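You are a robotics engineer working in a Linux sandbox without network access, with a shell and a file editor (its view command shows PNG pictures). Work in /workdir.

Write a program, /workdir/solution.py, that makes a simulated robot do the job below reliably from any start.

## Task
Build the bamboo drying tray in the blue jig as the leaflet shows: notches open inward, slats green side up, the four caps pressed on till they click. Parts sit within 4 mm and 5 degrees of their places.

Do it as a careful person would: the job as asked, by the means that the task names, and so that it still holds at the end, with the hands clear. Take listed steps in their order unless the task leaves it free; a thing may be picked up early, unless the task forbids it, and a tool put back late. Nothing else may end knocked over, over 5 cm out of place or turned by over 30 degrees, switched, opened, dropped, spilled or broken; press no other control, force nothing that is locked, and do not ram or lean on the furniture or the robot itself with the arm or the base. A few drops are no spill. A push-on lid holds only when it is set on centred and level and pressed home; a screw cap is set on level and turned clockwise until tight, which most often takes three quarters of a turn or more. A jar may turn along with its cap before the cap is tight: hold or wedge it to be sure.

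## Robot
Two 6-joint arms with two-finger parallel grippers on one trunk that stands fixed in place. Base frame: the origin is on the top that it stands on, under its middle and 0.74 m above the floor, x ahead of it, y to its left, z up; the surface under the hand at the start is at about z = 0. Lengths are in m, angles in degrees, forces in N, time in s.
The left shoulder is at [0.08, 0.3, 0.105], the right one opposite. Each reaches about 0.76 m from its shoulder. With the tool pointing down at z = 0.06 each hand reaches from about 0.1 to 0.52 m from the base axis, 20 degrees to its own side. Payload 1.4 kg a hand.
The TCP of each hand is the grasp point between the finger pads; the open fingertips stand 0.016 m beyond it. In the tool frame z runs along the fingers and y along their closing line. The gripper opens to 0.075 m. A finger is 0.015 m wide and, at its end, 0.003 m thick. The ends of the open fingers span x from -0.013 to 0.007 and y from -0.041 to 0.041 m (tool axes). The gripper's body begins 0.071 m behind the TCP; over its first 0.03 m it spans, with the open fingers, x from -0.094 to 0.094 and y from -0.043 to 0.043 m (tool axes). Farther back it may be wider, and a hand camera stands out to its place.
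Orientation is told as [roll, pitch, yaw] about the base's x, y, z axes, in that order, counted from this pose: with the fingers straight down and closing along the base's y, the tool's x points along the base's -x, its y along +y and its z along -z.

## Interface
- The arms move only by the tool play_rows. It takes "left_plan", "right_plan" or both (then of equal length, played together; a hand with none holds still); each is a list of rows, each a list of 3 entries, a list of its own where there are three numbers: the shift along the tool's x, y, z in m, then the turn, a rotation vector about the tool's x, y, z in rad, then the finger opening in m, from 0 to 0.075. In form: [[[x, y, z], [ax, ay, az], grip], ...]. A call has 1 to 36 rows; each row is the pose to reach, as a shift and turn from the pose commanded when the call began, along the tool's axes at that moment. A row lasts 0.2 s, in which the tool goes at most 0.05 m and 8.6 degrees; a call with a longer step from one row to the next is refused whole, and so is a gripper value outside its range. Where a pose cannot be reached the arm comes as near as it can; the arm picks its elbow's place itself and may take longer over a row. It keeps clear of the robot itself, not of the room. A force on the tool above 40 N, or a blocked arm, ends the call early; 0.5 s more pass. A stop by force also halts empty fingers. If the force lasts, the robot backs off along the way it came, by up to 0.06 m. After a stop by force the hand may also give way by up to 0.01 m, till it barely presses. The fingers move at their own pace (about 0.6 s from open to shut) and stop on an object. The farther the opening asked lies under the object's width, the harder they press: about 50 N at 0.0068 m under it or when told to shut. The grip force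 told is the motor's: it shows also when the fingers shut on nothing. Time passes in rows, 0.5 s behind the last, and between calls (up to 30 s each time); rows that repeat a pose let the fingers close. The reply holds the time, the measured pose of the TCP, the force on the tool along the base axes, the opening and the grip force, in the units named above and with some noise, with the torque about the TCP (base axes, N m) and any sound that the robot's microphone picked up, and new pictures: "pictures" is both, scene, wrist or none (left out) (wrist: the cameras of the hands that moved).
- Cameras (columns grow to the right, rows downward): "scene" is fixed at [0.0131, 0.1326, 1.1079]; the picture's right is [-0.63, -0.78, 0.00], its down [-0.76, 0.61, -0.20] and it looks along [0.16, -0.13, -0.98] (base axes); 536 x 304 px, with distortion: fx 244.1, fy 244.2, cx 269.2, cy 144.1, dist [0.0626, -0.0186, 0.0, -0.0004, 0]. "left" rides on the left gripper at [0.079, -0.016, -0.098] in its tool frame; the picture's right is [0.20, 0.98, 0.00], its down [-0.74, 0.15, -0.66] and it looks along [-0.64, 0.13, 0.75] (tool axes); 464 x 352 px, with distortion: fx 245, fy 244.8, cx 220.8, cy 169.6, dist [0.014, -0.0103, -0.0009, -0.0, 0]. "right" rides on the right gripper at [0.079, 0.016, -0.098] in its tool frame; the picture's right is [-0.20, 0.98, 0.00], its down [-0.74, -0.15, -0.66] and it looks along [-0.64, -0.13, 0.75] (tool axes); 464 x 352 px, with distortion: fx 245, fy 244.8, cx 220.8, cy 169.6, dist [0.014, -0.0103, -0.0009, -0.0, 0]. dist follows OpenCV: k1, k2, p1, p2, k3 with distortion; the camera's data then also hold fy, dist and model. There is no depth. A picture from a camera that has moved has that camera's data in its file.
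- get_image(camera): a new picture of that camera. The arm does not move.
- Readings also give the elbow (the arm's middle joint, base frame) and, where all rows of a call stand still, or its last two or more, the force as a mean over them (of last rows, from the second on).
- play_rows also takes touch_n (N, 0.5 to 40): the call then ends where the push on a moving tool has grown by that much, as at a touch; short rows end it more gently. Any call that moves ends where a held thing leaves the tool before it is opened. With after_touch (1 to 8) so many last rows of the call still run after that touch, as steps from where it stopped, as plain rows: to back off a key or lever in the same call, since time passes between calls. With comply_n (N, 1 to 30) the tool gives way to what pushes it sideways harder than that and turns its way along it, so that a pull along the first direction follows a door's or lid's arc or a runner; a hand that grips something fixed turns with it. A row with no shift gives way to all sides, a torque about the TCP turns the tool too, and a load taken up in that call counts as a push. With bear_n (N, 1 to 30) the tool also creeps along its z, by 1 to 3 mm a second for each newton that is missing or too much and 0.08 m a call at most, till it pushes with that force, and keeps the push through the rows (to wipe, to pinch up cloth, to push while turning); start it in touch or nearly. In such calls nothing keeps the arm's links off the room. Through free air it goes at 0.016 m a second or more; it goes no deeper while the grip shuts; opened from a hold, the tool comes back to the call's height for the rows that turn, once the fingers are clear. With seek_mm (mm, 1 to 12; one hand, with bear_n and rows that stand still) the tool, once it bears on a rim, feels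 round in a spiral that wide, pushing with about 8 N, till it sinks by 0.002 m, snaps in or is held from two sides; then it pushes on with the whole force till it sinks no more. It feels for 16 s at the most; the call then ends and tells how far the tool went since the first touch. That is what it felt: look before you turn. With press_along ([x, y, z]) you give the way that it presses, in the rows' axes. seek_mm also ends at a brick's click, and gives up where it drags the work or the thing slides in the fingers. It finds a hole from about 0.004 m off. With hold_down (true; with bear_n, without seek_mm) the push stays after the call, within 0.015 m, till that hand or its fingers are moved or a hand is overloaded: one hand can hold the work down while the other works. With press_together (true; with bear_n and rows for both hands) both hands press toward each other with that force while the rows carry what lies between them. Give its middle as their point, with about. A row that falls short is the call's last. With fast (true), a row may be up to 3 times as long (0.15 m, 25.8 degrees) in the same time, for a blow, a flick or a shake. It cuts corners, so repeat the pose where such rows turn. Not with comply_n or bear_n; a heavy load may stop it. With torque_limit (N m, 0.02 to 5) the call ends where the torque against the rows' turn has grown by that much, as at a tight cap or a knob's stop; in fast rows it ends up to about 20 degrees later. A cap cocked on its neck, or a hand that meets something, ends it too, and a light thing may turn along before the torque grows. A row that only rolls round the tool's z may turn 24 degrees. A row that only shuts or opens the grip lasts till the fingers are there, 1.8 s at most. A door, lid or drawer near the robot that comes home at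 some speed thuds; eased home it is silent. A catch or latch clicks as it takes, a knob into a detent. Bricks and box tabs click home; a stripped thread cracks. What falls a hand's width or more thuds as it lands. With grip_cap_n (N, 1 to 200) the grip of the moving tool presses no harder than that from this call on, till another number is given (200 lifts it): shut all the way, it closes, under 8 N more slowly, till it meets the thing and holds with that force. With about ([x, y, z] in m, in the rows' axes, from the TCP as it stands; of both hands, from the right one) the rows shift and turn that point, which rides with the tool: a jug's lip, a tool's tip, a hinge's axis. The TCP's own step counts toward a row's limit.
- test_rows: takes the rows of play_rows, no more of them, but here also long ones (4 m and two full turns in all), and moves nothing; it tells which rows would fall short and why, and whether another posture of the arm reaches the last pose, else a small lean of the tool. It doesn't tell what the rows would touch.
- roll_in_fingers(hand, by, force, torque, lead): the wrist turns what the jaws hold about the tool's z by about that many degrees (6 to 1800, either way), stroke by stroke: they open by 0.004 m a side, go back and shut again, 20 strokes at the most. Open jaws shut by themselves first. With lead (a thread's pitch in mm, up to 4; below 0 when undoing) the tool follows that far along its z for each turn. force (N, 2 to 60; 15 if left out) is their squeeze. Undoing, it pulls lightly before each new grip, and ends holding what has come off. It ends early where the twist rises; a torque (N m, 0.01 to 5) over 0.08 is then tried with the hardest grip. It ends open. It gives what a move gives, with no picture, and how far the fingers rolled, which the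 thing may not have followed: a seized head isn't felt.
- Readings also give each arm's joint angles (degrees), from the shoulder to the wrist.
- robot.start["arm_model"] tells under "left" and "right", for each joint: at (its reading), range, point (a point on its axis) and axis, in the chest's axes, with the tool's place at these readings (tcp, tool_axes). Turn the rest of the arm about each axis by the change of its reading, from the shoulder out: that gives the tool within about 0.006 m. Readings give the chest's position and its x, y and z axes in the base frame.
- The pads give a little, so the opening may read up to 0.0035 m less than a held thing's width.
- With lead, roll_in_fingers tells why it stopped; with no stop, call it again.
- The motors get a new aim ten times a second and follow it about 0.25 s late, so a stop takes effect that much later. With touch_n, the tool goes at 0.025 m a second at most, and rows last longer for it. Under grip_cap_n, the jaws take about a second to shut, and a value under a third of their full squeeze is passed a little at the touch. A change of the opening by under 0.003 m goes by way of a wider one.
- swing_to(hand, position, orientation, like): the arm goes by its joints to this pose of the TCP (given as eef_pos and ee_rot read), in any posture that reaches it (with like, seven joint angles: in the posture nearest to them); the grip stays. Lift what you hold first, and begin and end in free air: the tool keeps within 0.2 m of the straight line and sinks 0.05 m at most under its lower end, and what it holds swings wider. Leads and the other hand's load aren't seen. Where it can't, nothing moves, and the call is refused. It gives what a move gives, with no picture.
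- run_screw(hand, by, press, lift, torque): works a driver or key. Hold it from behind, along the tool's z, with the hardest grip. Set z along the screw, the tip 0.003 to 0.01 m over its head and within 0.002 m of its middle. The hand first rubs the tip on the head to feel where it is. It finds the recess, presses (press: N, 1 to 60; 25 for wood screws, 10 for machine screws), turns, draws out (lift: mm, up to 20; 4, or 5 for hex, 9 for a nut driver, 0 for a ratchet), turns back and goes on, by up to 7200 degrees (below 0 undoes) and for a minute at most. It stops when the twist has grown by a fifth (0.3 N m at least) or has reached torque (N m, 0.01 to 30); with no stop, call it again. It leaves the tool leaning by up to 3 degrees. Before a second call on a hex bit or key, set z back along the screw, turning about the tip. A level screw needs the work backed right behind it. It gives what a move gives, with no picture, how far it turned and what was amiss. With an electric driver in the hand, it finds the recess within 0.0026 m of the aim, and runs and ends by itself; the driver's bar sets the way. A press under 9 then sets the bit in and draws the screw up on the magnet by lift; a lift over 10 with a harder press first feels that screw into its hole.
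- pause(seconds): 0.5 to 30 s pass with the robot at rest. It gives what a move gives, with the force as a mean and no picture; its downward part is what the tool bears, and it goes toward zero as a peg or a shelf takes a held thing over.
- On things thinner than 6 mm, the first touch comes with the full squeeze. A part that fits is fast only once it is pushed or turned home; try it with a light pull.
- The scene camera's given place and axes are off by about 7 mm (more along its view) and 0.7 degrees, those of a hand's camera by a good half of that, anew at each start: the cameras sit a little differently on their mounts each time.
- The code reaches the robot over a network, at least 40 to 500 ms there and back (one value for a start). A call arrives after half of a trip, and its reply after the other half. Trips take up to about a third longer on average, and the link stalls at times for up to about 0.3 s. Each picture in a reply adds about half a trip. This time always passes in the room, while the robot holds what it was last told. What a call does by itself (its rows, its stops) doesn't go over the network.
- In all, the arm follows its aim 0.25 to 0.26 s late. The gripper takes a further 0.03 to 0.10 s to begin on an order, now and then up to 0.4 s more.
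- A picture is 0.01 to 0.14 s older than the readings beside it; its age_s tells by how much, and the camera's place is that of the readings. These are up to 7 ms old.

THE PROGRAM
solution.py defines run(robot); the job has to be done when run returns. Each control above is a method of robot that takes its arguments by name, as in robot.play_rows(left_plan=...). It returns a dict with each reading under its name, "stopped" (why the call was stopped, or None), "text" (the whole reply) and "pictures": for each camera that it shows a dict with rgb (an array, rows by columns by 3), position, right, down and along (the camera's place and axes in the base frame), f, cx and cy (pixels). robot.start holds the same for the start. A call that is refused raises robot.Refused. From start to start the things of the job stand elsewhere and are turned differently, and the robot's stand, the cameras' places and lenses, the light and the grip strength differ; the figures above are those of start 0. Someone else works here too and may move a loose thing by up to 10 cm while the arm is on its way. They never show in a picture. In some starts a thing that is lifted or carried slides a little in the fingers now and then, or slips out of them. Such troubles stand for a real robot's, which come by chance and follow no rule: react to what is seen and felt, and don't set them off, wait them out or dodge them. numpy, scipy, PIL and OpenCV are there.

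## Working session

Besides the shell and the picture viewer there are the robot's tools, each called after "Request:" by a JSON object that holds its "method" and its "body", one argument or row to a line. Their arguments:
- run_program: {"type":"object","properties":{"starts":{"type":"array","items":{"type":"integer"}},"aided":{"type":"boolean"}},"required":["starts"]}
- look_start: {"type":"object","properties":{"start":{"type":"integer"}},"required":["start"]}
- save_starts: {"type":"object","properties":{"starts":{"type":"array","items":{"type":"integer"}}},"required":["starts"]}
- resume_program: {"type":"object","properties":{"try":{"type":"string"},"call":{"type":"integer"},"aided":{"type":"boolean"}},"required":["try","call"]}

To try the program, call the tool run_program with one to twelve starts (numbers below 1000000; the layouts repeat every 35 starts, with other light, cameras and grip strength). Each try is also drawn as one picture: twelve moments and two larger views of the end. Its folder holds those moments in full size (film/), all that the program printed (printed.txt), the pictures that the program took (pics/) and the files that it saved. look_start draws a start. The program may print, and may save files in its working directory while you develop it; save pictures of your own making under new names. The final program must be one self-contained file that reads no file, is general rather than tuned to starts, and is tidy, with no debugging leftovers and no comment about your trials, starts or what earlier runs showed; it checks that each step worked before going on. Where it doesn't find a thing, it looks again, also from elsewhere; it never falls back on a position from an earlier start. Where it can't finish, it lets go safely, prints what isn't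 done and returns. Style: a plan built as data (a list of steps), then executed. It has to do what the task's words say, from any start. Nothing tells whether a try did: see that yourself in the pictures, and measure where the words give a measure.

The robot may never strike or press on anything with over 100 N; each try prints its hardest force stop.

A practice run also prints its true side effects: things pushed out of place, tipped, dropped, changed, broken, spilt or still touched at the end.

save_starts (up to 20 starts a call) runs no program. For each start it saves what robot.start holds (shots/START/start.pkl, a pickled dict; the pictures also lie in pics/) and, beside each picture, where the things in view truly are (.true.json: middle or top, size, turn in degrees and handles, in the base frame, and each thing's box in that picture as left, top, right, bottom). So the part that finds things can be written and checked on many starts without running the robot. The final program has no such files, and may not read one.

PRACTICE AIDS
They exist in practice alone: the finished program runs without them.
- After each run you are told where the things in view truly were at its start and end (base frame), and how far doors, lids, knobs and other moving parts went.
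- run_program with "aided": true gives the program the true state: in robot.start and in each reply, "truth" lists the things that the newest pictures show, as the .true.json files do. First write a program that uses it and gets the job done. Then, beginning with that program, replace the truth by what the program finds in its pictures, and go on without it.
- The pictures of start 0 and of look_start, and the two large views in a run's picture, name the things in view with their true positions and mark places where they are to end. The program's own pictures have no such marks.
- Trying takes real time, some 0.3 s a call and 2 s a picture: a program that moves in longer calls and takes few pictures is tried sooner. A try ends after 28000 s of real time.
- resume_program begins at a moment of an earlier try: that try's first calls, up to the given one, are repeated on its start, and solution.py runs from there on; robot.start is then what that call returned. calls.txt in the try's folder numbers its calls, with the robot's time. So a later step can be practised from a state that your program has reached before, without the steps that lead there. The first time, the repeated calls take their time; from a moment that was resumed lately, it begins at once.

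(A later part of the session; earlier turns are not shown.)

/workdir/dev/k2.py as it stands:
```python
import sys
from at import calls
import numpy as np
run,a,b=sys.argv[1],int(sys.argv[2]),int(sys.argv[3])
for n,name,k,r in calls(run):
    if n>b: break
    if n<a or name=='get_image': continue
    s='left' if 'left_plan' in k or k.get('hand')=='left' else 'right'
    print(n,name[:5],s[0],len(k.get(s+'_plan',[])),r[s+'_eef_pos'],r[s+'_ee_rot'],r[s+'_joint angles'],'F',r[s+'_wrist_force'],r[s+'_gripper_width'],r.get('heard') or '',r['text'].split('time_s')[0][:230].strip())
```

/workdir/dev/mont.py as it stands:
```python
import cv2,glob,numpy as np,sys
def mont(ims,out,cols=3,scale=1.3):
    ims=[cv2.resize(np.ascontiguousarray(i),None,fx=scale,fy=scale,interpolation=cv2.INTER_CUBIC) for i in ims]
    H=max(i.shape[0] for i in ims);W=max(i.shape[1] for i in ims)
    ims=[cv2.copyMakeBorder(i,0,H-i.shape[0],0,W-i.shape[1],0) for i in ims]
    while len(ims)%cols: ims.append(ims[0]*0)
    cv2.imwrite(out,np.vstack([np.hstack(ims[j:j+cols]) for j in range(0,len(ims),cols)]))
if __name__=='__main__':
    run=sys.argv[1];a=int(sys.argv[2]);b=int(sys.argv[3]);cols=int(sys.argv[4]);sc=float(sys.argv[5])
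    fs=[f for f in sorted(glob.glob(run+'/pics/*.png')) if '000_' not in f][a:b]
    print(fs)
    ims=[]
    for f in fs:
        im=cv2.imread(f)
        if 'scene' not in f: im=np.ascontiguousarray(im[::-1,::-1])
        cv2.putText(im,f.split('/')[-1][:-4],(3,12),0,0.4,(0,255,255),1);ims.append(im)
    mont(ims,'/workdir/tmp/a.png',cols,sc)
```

```bash
cd /workdir/dev; cat pics.py; python3 k2.py 023_start127 368 374 | cut -c1-230; sed -n '/^class Form/,$p' ../src/b_shapes.py
```

```text
"""pics.py RUN cols scale x0 y0 x1 y1 call... : wrist pictures (upright) of these calls (a-b ranges allowed)"""
import sys,numpy as np,cv2
from mont import mont
from at import calls
run=sys.argv[1];cols=int(sys.argv[2]);sc=float(sys.argv[3]);x0,y0,x1,y1=map(int,sys.argv[4:8]);want=set();ims=[]
for a in sys.argv[8:]:
    a=a.split('-');want|=set(range(int(a[0]),int(a[-1])+1))
for n,name,k,r in calls(run):
    if n>max(want): break
    if n in want:
        for c,p in (r.get('pictures') or {}).items():
            im=np.asarray(p['rgb'])[:,:,::-1]
            if c!='scene': im=im[::-1,::-1][y0:y1,x0:x1]
            im=cv2.resize(np.ascontiguousarray(im),None,fx=sc,fy=sc,interpolation=cv2.INTER_CUBIC)
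            cv2.putText(im,f'{n} {c}',(3,14),0,0.5,(0,255,255),1);ims.append(im)
mont(ims,'/workdir/tmp/a.png',cols,1)
368 play_ l 24 [0.4419, 0.1067, 0.0676] [-6.1, -6.8, -88.8] [28.5, 44.9, 0.0, 54.6, 82.5, 81.1, -60.8] F [-3.6, 1.3, -0.6] 0.0497  
369 play_ l 20 [0.4462, 0.108, 0.0359] [-6.3, -6.7, -88.5] [28.1, 46.0, 0.0, 60.0, 76.3, 81.1, -61.0] F [-1.7, -0.2, -0.8] 0.0001  
370 play_ l 9 [0.447, 0.1064, 0.0248] [-5.5, -7.1, -88.7] [28.2, 45.5, 0.0, 63.2, 72.6, 81.1, -60.9] F [4.7, -2.1, 5.8] 0.0001  
371 play_ l 17 [0.4738, 0.1049, 0.0169] [-5.5, -6.9, -88.3] [26.9, 53.6, 0.0, 50.4, 77.6, 81.3, -61.9] F [-6.9, 2.7, -1.2] 0.0001  
372 play_ l 7 [0.4737, 0.1044, 0.0419] [-6.0, -6.6, -88.3] [27.0, 55.4, 0.0, 41.5, 85.3, 81.4, -61.9] F [4.1, -1.9, 0.3] 0.0001  
373 play_ l 19 [0.3939, 0.097, 0.1072] [-7.1, -16.8, -98.2] [29.4, 31.2, 0.0, 67.7, 81.7, 71.8, -69.9] F [4.9, -1.7, 1.0] 0.0001  
374 play_ l 29 [0.2884, 0.154, 0.1102] [6.3, 3.1, 38.0] [24.4, 10.1, 0.0, 97.8, 79.0, 90.2, 62.2] F [2.7, -1.7, 1.2] 0.0001  
class Form:
    """A kind of part lying on one of its faces, about the middle of that face and along x."""

    def __init__(self, kind, solids, roll, pitch, paint, likes):
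        axes = turn(np.array([roll, pitch, 0]) * DEG)
        corners = block(SIZE[kind]) @ axes.T
        self.kind, self.paint, self.tipped, self.round = kind, paint, bool(roll or pitch), likes > 2
        self.size = self.length, self.width, self.height = np.ptp(corners, axis=0)
        self.upright = pose(self.size * [-0.5, -0.5, 0] - corners.min(0), axes)
        self.shape = Shape([Solid(apply(self.upright, solid.corners), solid.paint) for solid in solids])
        self.likes = np.array([flat(0, 0, 2 * np.pi * k / likes) for k in range(likes)])
        self.ends = np.array([[-0.5, 0, 0], [0.5, 0, 0]]) * self.length * (not self.round)

    def corners(self, extra=0.0):
        return block(self.size + [2 * extra, 2 * extra, 0])

    def underside(self, more_length=0.0, more_width=0.0):
        halves = self.length / 2 + more_length, self.width / 2 + more_width
        return np.array(list(product(*(np.linspace(-a, a, int(a / 0.006) + 2) for a in halves), [0])))

    def lying(self, size):
        """The doubt about such a part that lies flat, its ends uncertain by about this much."""
        yaw = size / min(self.length, 0.12) * (not self.round)
        return spread(size, size, 0.05 * MM, 0.02 * DEG, 0.02 * DEG, yaw)

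    def doubt_at(self, T, size):
        """The doubt about a part that was found here: off the table it may lie askew."""
        along = T[:3, 0]
        askew = block_diag(spread(0, 0, size / 2), (size / 0.05) ** 2 * np.outer(along, along)
                           + spread(size, size, 0) / max(self.length, 0.05) ** 2)
        return self.lying(size) + askew * (T[2, 3] > MM)


# A finger's sections in the tool frame: z, its span in x, its inner and outer face from the jaw.
FINGER = np.array([[14.9, -5.7, 6.5, -0.3, 2.4], [-12, -29.4, 7, 0.6, 6.9],
                   [-53.2, -66.9, 5.1, 3.4, 25.8], [-63, -80, 5.1, 3.4, 24.5]]) * MM


def finger_shape(sign, has_plate):
    solids = [Solid([(x, sign * y, s[0]) for s in FINGER[k:k + 2] for x in s[1:3] for y in s[3:]], HAND)
              for k in range(3)]
    if has_plate:
        return Shape(solids + [box((-0.02, 0.005), (-sign * 0.0342, sign * 0.0255), (-0.085, -0.0623), HAND)])
    return Shape(solids + [box((-0.09, 0), (sign * 0.002, sign * 0.0255), (-0.085, -0.0625), HAND)])


FORMS = {kind: [Form(kind, solids, *way) for way in LIES[kind]] for kind, solids in part_solids().items()}
UPRIGHT = {kind: forms[0] for kind, forms in FORMS.items()}
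FINGERS = {"left": (finger_shape(1, True), finger_shape(-1, False)),
           "right": (finger_shape(1, False), finger_shape(-1, True))}
PALM = Shape([box((-0.07, 0.002), (-0.042, 0.042), (-0.15, -0.069), HAND)])
```

```bash
cd /workdir; for s in 115 117 120 124 127 130; do grep -E "jig: (fit|lay|drag|tip|hand)|at grasp|  width|did not come" runs/023_start$s/log.txt | awk '/jig: (fit|lay|drag|tip|hand)/{b=$0;next} /did not come/{print b;next} {sub(/^.*\|/,"");b=b " ;" $0}' | sed -e 's/fit the \([a-z]*\) at x = [^:]*:/\1/' -e "s/^/$s/" -e 's/  */ /g' | cut -c1-260; done
```

```text
115 210 948 1289| slat fit right cost 5.4 form 0 tilt 36 at -0.010 opening 0.043 from [ 0.275 0.048 -0. ] ; at grasp [ 0.8 0.2 0.7 0.2 -0.3 0.2] ; width 0.0
115 253 1136 1513| slat fit left cost 6.4 form 0 tilt 36 at 0.045 opening 0.043 from [ 0.275 0.333 -0. ] ; at grasp [ 0.5 -0.8 0.4 -0. 0.1 -0.1] ; width 0.0
115 269 1220 1601| slat fit left cost 6.5 form 0 tilt 36 at 0.009 opening 0.073 from [0.292 0.335 0. ] ; at grasp [ 0.9 -0.7 0.9 0. -0.2 -0. ] ; width 0.0
117 284 1261 1688| slat fit left cost 6.5 form 0 tilt 36 at -0.009 opening 0.073 from [ 0.315 0.353 -0. ] ; at grasp [-0.4 0.3 -0.2 0.1 0. 0.2] ; width 0.0
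117 301 1345 1781| slat fit left cost 6.9 form 0 tilt 36 at -0.026 opening 0.073 from [0.332 0.35 0. ] ; at grasp [-0. 1.1 2.2 0. -0.1 -0. ] ; at grasp again [ 0.5 0.4 0.1 0.1 -0.2 0.2] ; width 0.0001
120 234 1078 1424| slat lay left cost 7.7 form 0 tilt 47 at -0.028 opening 0.043 from [ 0.358 0.326 -0. ] ; at grasp [-0.1 -0.6 1.7 -0.1 -0.1 0.1] ; width 0.0
120 247 1142 1497| slat fit left cost 8.2 form 0 tilt 42 at -0.009 opening 0.073 from [ 0.365 0.329 -0. ] ; at grasp [ 0.4 0.8 1.4 -0. -0.2 0.2] ; width 0.0001
124 216 941 1253| slat fit left cost 5.4 form 0 tilt 36 at 0.010 opening 0.043 from [ 0.253 0.17 -0. ] ; at grasp [ 0.2 0.9 0.5 0.1 0.1 -0. ] ; width 0.0003
124 261 1145 1507| slat lay left cost 8.4 form 0 tilt 47 at 0.010 opening 0.073 from [ 0.341 0.31 -0. ] ; at grasp [ 0.1 -1. 2.3 0. -0.2 -0.1] ; at grasp again [-0.1 -0.2 0.9 -0. -0.1 -0. ] ; width 0.0
127 199 981 1297| slat lay left cost 8.5 form 0 tilt 47 at 0.045 opening 0.073 from [ 0.373 0.303 -0. ] ; at grasp [-0.6 0.3 -1. 0.1 0.3 0.1] ; width 0.0001
127 216 1080 1393| slat lay left cost 9.3 form 0 tilt 47 at 0.062 opening 0.055 from [0.401 0.313 0. ] ; at grasp [-0.3 -0.5 1.8 0. -0.3 -0. ] ; width 0.0003
127 317 1546 2002| slat lay left cost 7.4 form 0 tilt 42 at -0.015 opening 0.043 from [0.268 0.151 0. ] ; at grasp [ 0.3 0.4 2.2 0. -0.3 0.1] ; at grasp again [ 0.4 -0.3 -1.4 -0.1 -0.2 0. ] ; width 0.0001
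130 295 1324 1794| slat lay left cost 8.1 form 0 tilt 36 at -0.017 opening 0.073 from [-0.27 0.237 0. ] ; at grasp [ 1.1 -1.9 0.5 -0.4 -0.2 0. ] ; width 0.0
```

```bash
cd /workdir/dev; python3 pics.py 023_start127 4 0.85 0 0 464 352 187 188 189 190 191 200 201 202 203 215 216 217
```

```text
(no output)
```

View /workdir/tmp/a.png

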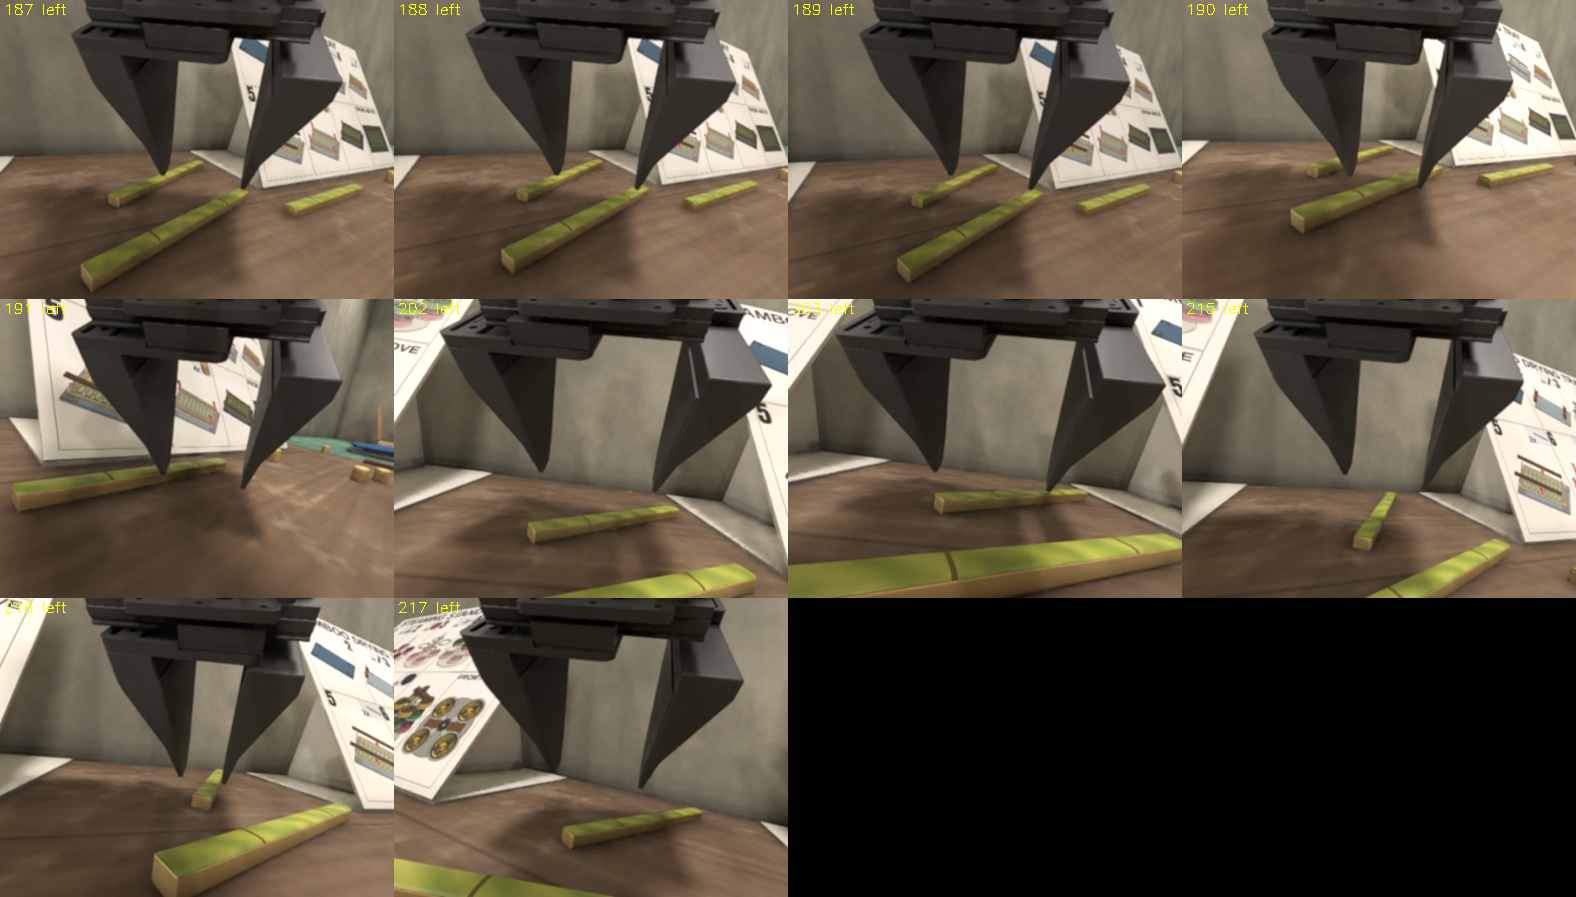

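```bash
cd /workdir; ls; wc -l src/*.py; ls tmp/*.py | head -30; ls runs 2>/dev/null | tail -5
```

```text
dev
pics
runs
shots
solution.py
src
start0
tmp
   148 src/a_geometry.py
   151 src/b_shapes.py
   215 src/c_picture.py
   244 src/d_belief.py
   137 src/e_chart.py
   347 src/f_room.py
   175 src/g_hand.py
   335 src/h_eyes.py
   492 src/i_job.py
  2244 total
tmp/core_54.py
tmp/core_before.py
tmp/e1.py
tmp/e2.py
tmp/e3.py
tmp/ed18.py
tmp/edit1.py
tmp/final.py
tmp/final_020.py
tmp/plot_layouts.py
tmp/sub.py
023_start123
023_start124
023_start125
023_start127
023_start130
```

```bash
cd /workdir; cat src/f_room.py
```

```text
# ---------------------------------------------------------------- room for the hands

def finger_points():
    """Points on a finger's lower end, y from its jaw outward."""
    points = []
    for z in np.array([14.9, 12, 9, 5, 0, -6, -12]) * MM:
        x0, x1, inner, outer = (np.interp(-z, -FINGER[:, 0], FINGER[:, k]) for k in range(1, 5))
        points += [(x, y, z) for x in np.linspace(x0, x1, int((x1 - x0) / (4 * MM)) + 2) for y in (inner, outer)]
    return np.array(points)


def body_points():
    """Points on the rest of the hand: the camera, the fingers' roots, the palm and the wrist."""
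    camera = product((0.068, 0.09), (-0.03, -0.015, 0, 0.015, 0.03), (-0.09, -0.11))
    roots = [(x, s * (0.015 + np.interp(-z, -FINGER[:, 0], FINGER[:, 4])), z) for z in (-0.025, -0.04, -0.055)
             for x in np.linspace(np.interp(-z, -FINGER[:, 0], FINGER[:, 1]), 0.006, 6) for s in (-1, 0, 1)]
    palm = product(np.linspace(-0.094, 0.006, 8), np.linspace(-0.043, 0.043, 7), [-0.066])
    wrist = product((-0.08, -0.044, -0.01), (-0.035, 0, 0.035), (-0.13, -0.2))
    return np.array([*camera, *roots, *palm, (0.01, 0, -0.11), (0.025, 0, -0.11), (0.045, 0, -0.11), *wrist])


FINGER_POINTS, BODY_POINTS = finger_points(), body_points()
BODY_CORNERS = BODY_POINTS[ConvexHull(BODY_POINTS).vertices]
FEET = [(solid, foot * [1, 1, 0]) for foot in SHOULDER.values()
        for solid in (lathe(0, [(0.045, 0), (0.045, 0.16)], HAND), bar(*PLINTH[:2], 0, PLINTH[2], HAND))]
FEET += [(lathe(0, [(0.06, 0), (0.06, 0.7)], HAND), TRUNK[0])]


def jaw_points(opening):
    return np.vstack([(FINGER_POINTS + [0, opening / 2, 0]) * [1, s, 1] for s in (1, -1)])


class Room:
    """The robot's feet and the parts that lie about, but for one or only one: as solids, and as heights."""

    def __init__(self, belief, without=None, only=None, feet=FEET):
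        base = belief.arms["right"].base_pose()
        parts = [part for part in ([only] if only else belief.parts) if part is not without and not part.holder]
        placed = [(solid, part.pose) for part in parts for solid in part.form.shape.solids]
        placed += [(solid, base @ pose(foot)) for solid, foot in feet]
        self.solids = [(apply(T, solid.corners), solid.bounds @ inverse(T)) for solid, T in placed]
        self.height = np.zeros(CELLS, np.float32)
        for corners, _ in sorted(self.solids, key=lambda solid: solid[0][:, 2].max()):
            cover(self.height, corners, float(corners[:, 2].max()))
        self.wide = grown(self.height, 8 * MM)

    def gap(self, poses, points):
        """The least height of these points over what lies under them or close beside."""
        world = apply(poses, points)
        return (world[..., 2] - self.wide[cells_of(world)]).min(-1)

    def clearance(self, poses, points, enough=0.01):
        """The least distance of these points from any solid; below zero inside one."""
        world = apply(poses, points)
        least, low, high = np.full(len(world), enough), world.min(1) - enough, world.max(1) + enough
        for corners, planes in self.solids:
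            near = ((corners.max(0) > low) & (corners.min(0) < high)).all(1)
            if near.any():
                least[near] = np.minimum(least[near], (world[near] @ planes[:, :3].T + planes[:, 3]).max(-1).min(-1))
        return least

    def resting(self, form, T):
        """How a part comes to rest if it is let down over this place."""
        T, half = levelled(T, 0), form.length / 2 - 3 * MM
        along, slopes = np.linspace(-half, half, 60), np.linspace(-0.4, 0.4, 161) * (form.kind != "cap")
        heights = self.height[cells_of(apply(T, along[:, None] * [1, 0, 0]))]
        middles = (heights - slopes[:, None] * along).max(1) + 1e-4 * np.abs(slopes)
        return raised(T, middles.min()) @ pose(axes=turn((0, -np.arctan(slopes[middles.argmin()]), 0)))


def risk(foreign, poses, points=BODY_CORNERS):
    """How deep these points may reach into foreign things, with a margin."""
    world = apply(poses, points)
    height = foreign[cells_of(world)]
    return ((height > 0) * np.maximum(height + 0.02 - world[..., 2], 0)).max(-1)


# ---------------------------------------------------------------- choosing grasps

OPEN = 0.075
NEVER, RELAY_COST, DRAG_COST = 1000.0, 3.0, 9.0
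PAD = np.array([0.0005, 0, 0.009])
SIGHT = np.linspace([0.079, 0, -0.098], PAD, 30)
TIP_HEIGHT = {"batten": 3 * MM, "rail": 2.5 * MM, "slat": 2 * MM, "strip": 2 * MM, "cap": 4 * MM}


def tilted(tilt):
    """Tool axes with the camera looking along +x and the fingers leaning that way."""
    return pose(axes=turn((0, -tilt, 0)) @ TOOL_DOWN)


def pivot(degrees):
    """A turn about the pads, in the tool's frame."""
    return about(PAD, (0, degrees * DEG, 0))


@cache
class Grasps:
    """The ways to hold a part of some form, as poses of the tool in the part's frame."""

    def __init__(self, form):
        half, rows = form.length / 2, []
        behind, tilts = [half], [-15, 0, 10, 20, 28, 36, 42, 47, 51]
        if form.kind == "cap":
            tilts += [54] + [-25, -35] * form.tipped
        else:
            behind = np.r_[0.011, np.arange(0.02, half + 0.001, 0.0175), half + 0.02, 2 * half - 0.03]
        for tilt, back, way in product(tilts, behind, form.likes if form.round else (np.eye(4), HALF_TURN)):
            axes = tilted(tilt * DEG)
            height = max(TIP_HEIGHT[form.kind] - apply(axes, FINGER_POINTS)[:, 2].min(),
                         3 * MM - apply(axes, BODY_POINTS)[:, 2].min())
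            tool = pose((back - half - apply(axes, [PAD])[0, 0], 0, height)) @ axes
            # The camera should see the part's near end while the part is fitted.
            end = inverse(tool) @ [-half, 0, form.height, 1]
            hidden = np.arctan2(0.079 - end[0], end[2] + 0.098) < 9 * DEG
            carry = 0.3 * (abs(back - half) / 0.06) ** 2 + ((tilt - 18) / 45) ** 2 + (back < 0.02 < half)
            fitting = (max(tilt - (15 if form.round else 25), 0) / 10) ** 2 + (max(10 - tilt, 0) / 20) ** 2
            fitting += 2.5 * hidden + 3 * (back < 0.03 < half)
            rows.append((way @ tool, apply(way, [[back - half, 0, 0]])[0], carry, fitting))
        self.tools, self.points, self.carry, self.fitting = (np.array(column) for column in zip(*rows))


def pinch(gap, ample):
    """A cost that grows as a gap gets less than ample, to 1 where it closes."""
    return np.maximum(1 - gap / ample, 0) ** 2


@dataclass
class Move:
    """What is done with a part at one go: "fit", "lay", "tip" or "hand over" after a grasp;
    "drag" or "steady" with the shut fingertips."""
    way: str
    cost: float
    part: Part
    side: str
    tool: np.ndarray
    opening: float = 0.0
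    target: np.ndarray = None


class Planner:
    """Finds the cheapest way to bring a part to its place, by way of resting places if need be."""

    def __init__(self, belief, foreign, bare, part):
        self.arms, self.foreign, self.bare = list(belief.arms.values()), foreign, bare
        self.part, self.form, self.grasps = part, part.form, Grasps(part.form)
        self.room, self.own = Room(belief, without=part), Room(belief, only=part)

    def reach_costs(self, tools):
        """For each arm and each pose of the tool: how awkward it is to get there."""
        costs = np.full((len(self.arms), *tools.shape[:-2]), 2 * NEVER)
        for cost, arm in zip(costs, self.arms):
            room = arm.joints(tools)[1] / DEG
            able = room > 2
            chosen = tools[able]
            above = arm.joints(raised(chosen, 0.04))[1] / DEG
            gap = self.room.gap(chosen, BODY_CORNERS)
            cost[able] = (2 * pinch(room[able], 12) + 0.3 * np.clip(1 - above / 4, 0, 3)
                          + np.where(gap < MM, NEVER + 3, 3 * pinch(gap, 0.015)) + 100 * risk(self.foreign, chosen))
        return costs

    def crowding(self, tools):
        """How tight it is round the fingers, with the least opening that suits and takes in nothing else."""
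        openings = np.minimum(self.form.width + np.array([2, 4, 6, 9, 13, 20, 30, 42, 60]) * MM, OPEN)
        own, others = (np.array([room.clearance(tools, jaw_points(opening), 6 * MM) for opening in openings])
                       for room in (self.own, self.room))
        gaps = np.minimum(own, np.minimum.accumulate(others))
        gap, body = gaps.max(0), np.minimum(self.own.gap(tools, BODY_POINTS), self.room.gap(tools, BODY_POINTS))
        cost = 6 * (1 - gap / (6 * MM)) ** 4 + 3 * pinch(body, 0.012)
        if self.form.kind == "cap":
            cost += 5 * (self.room.clearance(tools, SIGHT) < 0)
        return cost + NEVER * ((gap < -MM) | (body < 0)), openings[gaps.argmax(0)]

    @cached_property
    def starts(self):
        """For each arm and grasp: its cost, the angle by which the part swings as the jaws shut, and their opening."""
        grasps, T = self.grasps, self.part.pose
        best = np.full((len(self.arms), len(grasps.tools)), NEVER)
        swings, openings = np.zeros(best.shape), np.zeros(best.shape)
        for swing in np.array([0] if self.form.kind == "cap" else [0, -15, 15, -30, 30, -45, 45]) * DEG:
            swung, halfway = (np.array([T @ about(point, angle * UP) for point in grasps.points])
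                              for angle in (swing, swing / 2))
            tools = swung @ grasps.tools
            cost = self.reach_costs(tools) + grasps.carry + (2.5 + abs(swing) / (20 * DEG)) * (swing != 0)
            for failed in self.part.failed:
                cost += 4 * np.exp(-(np.linalg.norm((tools - failed)[:, :3] * [2, 2, 2, 50], axis=(1, 2))) ** 2)
            able = (cost < best).any(0)
            if not able.any():
                continue
            crowding, opening = np.zeros((2, len(tools)))
            crowding[able], opening[able] = self.crowding(tools[able])
            if swing:
                outline = self.form.underside() + 5 * MM * UP
                for poses in (swung[able], halfway[able]):
                    bumps = (self.room.clearance(poses, outline) < MM) | (risk(self.foreign, poses, outline) > 0)
                    crowding[able] += 4 * bumps
            better = (cost + crowding < best) & able
            best, swings, openings = (np.where(better, new, old) for new, old in
                                      ((cost + crowding, best), (swing, swings), (opening, openings)))
        return best, swings, openings

    def goal_costs(self, goals):
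        """For each arm, each of these poses and each grasp: the cost of fitting the part there."""
        tools = goals[:, None] @ self.grasps.tools
        costs = self.reach_costs(tools) + self.grasps.fitting
        if self.form.round:
            costs += [(arm.joints(tools)[0][..., 5] / (50 * DEG)) ** 2 for arm in self.arms]
        able = (costs < NEVER).any(0)
        if able.any():
            fingers = self.room.clearance(tools[able], jaw_points(self.form.width + 6 * MM))
            costs[:, able] += NEVER * (fingers < MM) + 3 * pinch(self.room.gap(tools[able], BODY_POINTS), 0.012)
        return costs

    def held_costs(self, goals):
        """For each of these poses: the cost of fitting the part there as it is held."""
        k = np.linalg.norm(self.grasps.tools - inverse(self.part.own_pose()), axis=(1, 2)).argmin()
        return self.goal_costs(goals)[self.arms.index(self.part.holder), :, k]

    def resting_places(self):
        """Poses on the table or on the jig where the part can lie with room round it, and how doubtful each is."""
        chance = np.random.default_rng(len(self.part.failed))
        spots = np.array([flat(*row) for row in chance.uniform([-0.2, -0.4, -np.pi], [0.27, 0.38, np.pi], (12000, 3))])
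        cells = cells_of(apply(spots, self.form.underside(0.015, 0.022)))
        level = spots[:, 2, 3] = self.room.height[cells].max(1)
        middle = np.abs(apply(spots, self.form.corners() * [0.5, 1, 0])[..., :2]) < [0.09, 0.11]
        on_jig = (np.abs(level - JIG_TOP) < 0.1 * MM) & middle.all((1, 2))
        unknown = np.where(on_jig, 0, 1 - self.bare[cells].mean(1))
        doubt = 3 * (unknown > 0) + 30 * unknown + NEVER * (~on_jig & (level > 0) | (self.foreign[cells].max(1) > 0))
        best = np.argsort(doubt, kind="stable")[:900]
        return spots[best], doubt[best]

    def move(self, way, onward, targets=None):
        """The cheapest grasp, given what each arm and grasp costs from there on and where it brings the part."""
        costs, swings, openings = self.starts
        arm, k = at = np.unravel_index((costs + onward).argmin(), costs.shape)
        tool = about(self.grasps.points[k], swings[at] * UP) @ self.grasps.tools[k]
        return Move(np.broadcast_to(way, costs.shape)[at], (costs + onward)[at], self.part, self.arms[arm].side, tool,
                    openings[at], None if targets is None else targets[at])

    def barred(self, side):
        """A cost for each arm that rules out all but this one, if one is named."""
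        return np.array([[NEVER * (side not in (None, arm.side))] for arm in self.arms])

    def move_to(self, goals, side=None):
        """The first move on the way to any of these poses, where the hand on this side is to fit the part."""
        if not self.form.tipped:
            way, costs = "fit", self.goal_costs(goals) + self.barred(side)[:, None]
        elif self.form.kind == "cap":
            way, (goals, costs) = "tip", self.tipping()
        else:
            return self.hand_over()
        onward, targets, ways = costs.min(1), goals[costs.argmin(1)], np.full(costs[:, 0].shape, way)
        if (self.starts[0] + onward).min() > RELAY_COST + 1.5 and self.starts[0].min() < NEVER:
            spots, doubt = self.resting_places()
            rest = self.reach_costs(spots[:, None] @ self.grasps.tools)
            for _ in range(2):
                from_spot = (rest + (onward + self.grasps.carry)[:, None]).min((0, 2)) + doubt + RELAY_COST
                by_spot = rest + from_spot[:, None]
                better = by_spot.min(1) < onward
                onward = np.minimum(onward, by_spot.min(1))
                ways[better], targets[better] = "lay", spots[by_spot.argmin(1)[better]]
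        return self.move(ways, onward, targets)

    def aside(self, goals):
        """Where to lay down the part that is held, to take it again; and the pivot that the hand needs for that."""
        spots, doubt = self.resting_places()
        onward = np.zeros((2, 1)) if self.form.tipped else self.goal_costs(goals).min(1)
        rest = self.reach_costs(spots[:, None] @ self.grasps.tools) + self.grasps.carry
        doubt += np.minimum((rest + onward[:, None]).min((0, 2)), rest.min((0, 2)) + 2 * RELAY_COST)
        doubt += 3 * np.linalg.norm(spots[:, :3, 3] - self.part.pose[:3, 3], axis=1)
        leans = np.array([0, -8, 8, -16, 16, -28, 28])
        tools = spots[:, None] @ inverse(self.part.own_pose()) @ np.array([pivot(lean) for lean in leans])
        costs = self.reach_costs(tools)[self.arms.index(self.part.holder)] + doubt[:, None] + np.abs(leans) / 2
        spot, lean = np.unravel_index(costs.argmin(), costs.shape)
        return spots[spot], leans[lean]

    def tipping(self):
        """Poses in which a cap is pitched so far that it falls on its next face, and the costs of setting it there."""
        spots, doubt = self.resting_places()
        pitched = pose(axes=turn((0, -62 * DEG, 0)))
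        targets = spots @ raised(pitched, MM - apply(pitched, self.form.corners())[:, 2].min())
        doubt += 5 * np.linalg.norm(spots[:, :2, 3], axis=1)
        return targets, self.reach_costs(targets[:, None] @ self.grasps.tools) + doubt[:, None]

    def meeting(self, giver, held):
        """How the other hand takes the part over so that it holds it upright: the cost, the giver's pose, the grasp."""
        upright, held = UPRIGHT[self.form.kind], held @ self.form.upright
        grasps, first = Grasps(upright), self.arms.index(giver)
        theirs = np.vstack([jaw_points(upright.width), jaw_points(upright.width + 0.03), BODY_POINTS])
        mine = cKDTree(np.vstack([jaw_points(self.form.width), jaw_points(self.form.width + 0.02), BODY_POINTS]))
        apart = mine.query(apply(held @ grasps.tools, theirs))[0].min(1)
        low, high = [0.24, -0.05, 0.16, -180, -15, -180], [0.4, 0.05, 0.22, 180, 15, 180]
        positions, angles = np.hsplit(np.random.default_rng(0).uniform(low, high, (5000, 6)), 2)
        places = np.tile(np.eye(4), (len(positions), 1, 1))
        places[:, :3, 3], places[:, :3, :3] = positions, Rotation.from_euler("xyz", angles, degrees=True).as_matrix()

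        def cost(number, tools):
            """Each hand should point toward the other's side."""
            inward = -np.sign(SHOULDER[self.arms[number].side][1]) * tools[..., 1, 2]
            return self.reach_costs(giver.base_pose() @ tools)[number] + 20 * np.maximum(0.6 - inward, 0)

        giving = cost(first, places @ inverse(held))
        best = np.argsort(giving)[:300]
        costs = (giving[best, None] + cost(1 - first, places[best, None] @ grasps.tools) + grasps.carry
                 + 8 * pinch(apart, 0.03) + NEVER * (apart < 0.01))
        place, k = np.unravel_index(costs.argmin(), costs.shape)
        return costs.min(), giver.base_pose() @ places[best[place]] @ inverse(held), grasps.tools[k]

    def hand_over(self):
        """The move that takes a tipped part so that the other hand can take it over."""
        costs = self.starts[0]
        onward = np.full(costs.shape, NEVER)
        for arm, k in zip(*np.unravel_index(np.argsort(costs, axis=None)[:24], costs.shape)):
            if costs[arm, k] < (costs + onward).min() - 1:
                onward[arm, k] = self.meeting(self.arms[arm], inverse(self.grasps.tools[k]))[0]
        return self.move("hand over", onward)

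    def touch(self, way, tools, costs):
        """The cheapest move that sets the shut fingertips on the part, with one of these poses of the tool."""
        world = self.part.pose @ tools
        body = np.minimum(self.own.gap(world, BODY_POINTS), self.room.gap(world, BODY_POINTS))
        costs = costs + self.reach_costs(world) + 3 * pinch(body, 0.012)
        costs += NEVER * (self.room.clearance(world, jaw_points(0)) < 0)
        arm, k = at = np.unravel_index(costs.argmin(), costs.shape)
        return Move(way, costs[at], self.part, self.arms[arm].side, tools[k])

    def steady(self, side, other):
        """The move with which the hand on this side holds a strip down, well away from the other hand's pose."""
        tips, shifts = Grasps(UPRIGHT["cap"]), np.array([-0.09, -0.06, -0.03, 0.03, 0.06, 0.09])
        tools = np.vstack([pose((x, 0, self.form.height - TIP_HEIGHT["cap"])) @ tips.tools for x in shifts])
        world = self.part.pose @ tools
        apart = cKDTree(apply(other, BODY_POINTS)).query(apply(world, BODY_CORNERS))[0].min(1)
        outward = np.sign(SHOULDER[side][1]) * (world[:, 1, 3] - other[1, 3])
        costs = np.tile(tips.carry, len(shifts)) + 10 * pinch(apart, 0.12) + 8 * (0.3 - outward)
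        return self.touch("steady", tools, costs + NEVER * ((apart < 0.04) | (outward < 0.1)) + self.barred(side))

    def drag(self):
        """The move that draws the part out of a tight spot, under the shut fingertips."""
        tools = raised(self.grasps.tools, self.form.height - TIP_HEIGHT[self.form.kind])
        move, T = self.touch("drag", tools, 5 * self.grasps.carry), self.part.pose
        ways, outline = 0.03 * UPRIGHT["cap"].likes[:, :3, 0], self.form.underside() + 5 * MM * UP
        room = sum(self.room.clearance(np.array([pose(share * way) @ T for way in ways]), outline, 0.03)
                   for share in (0.3, 0.6, 1))
        move.target = pose(ways[room.argmax()]) @ T
        return move
```

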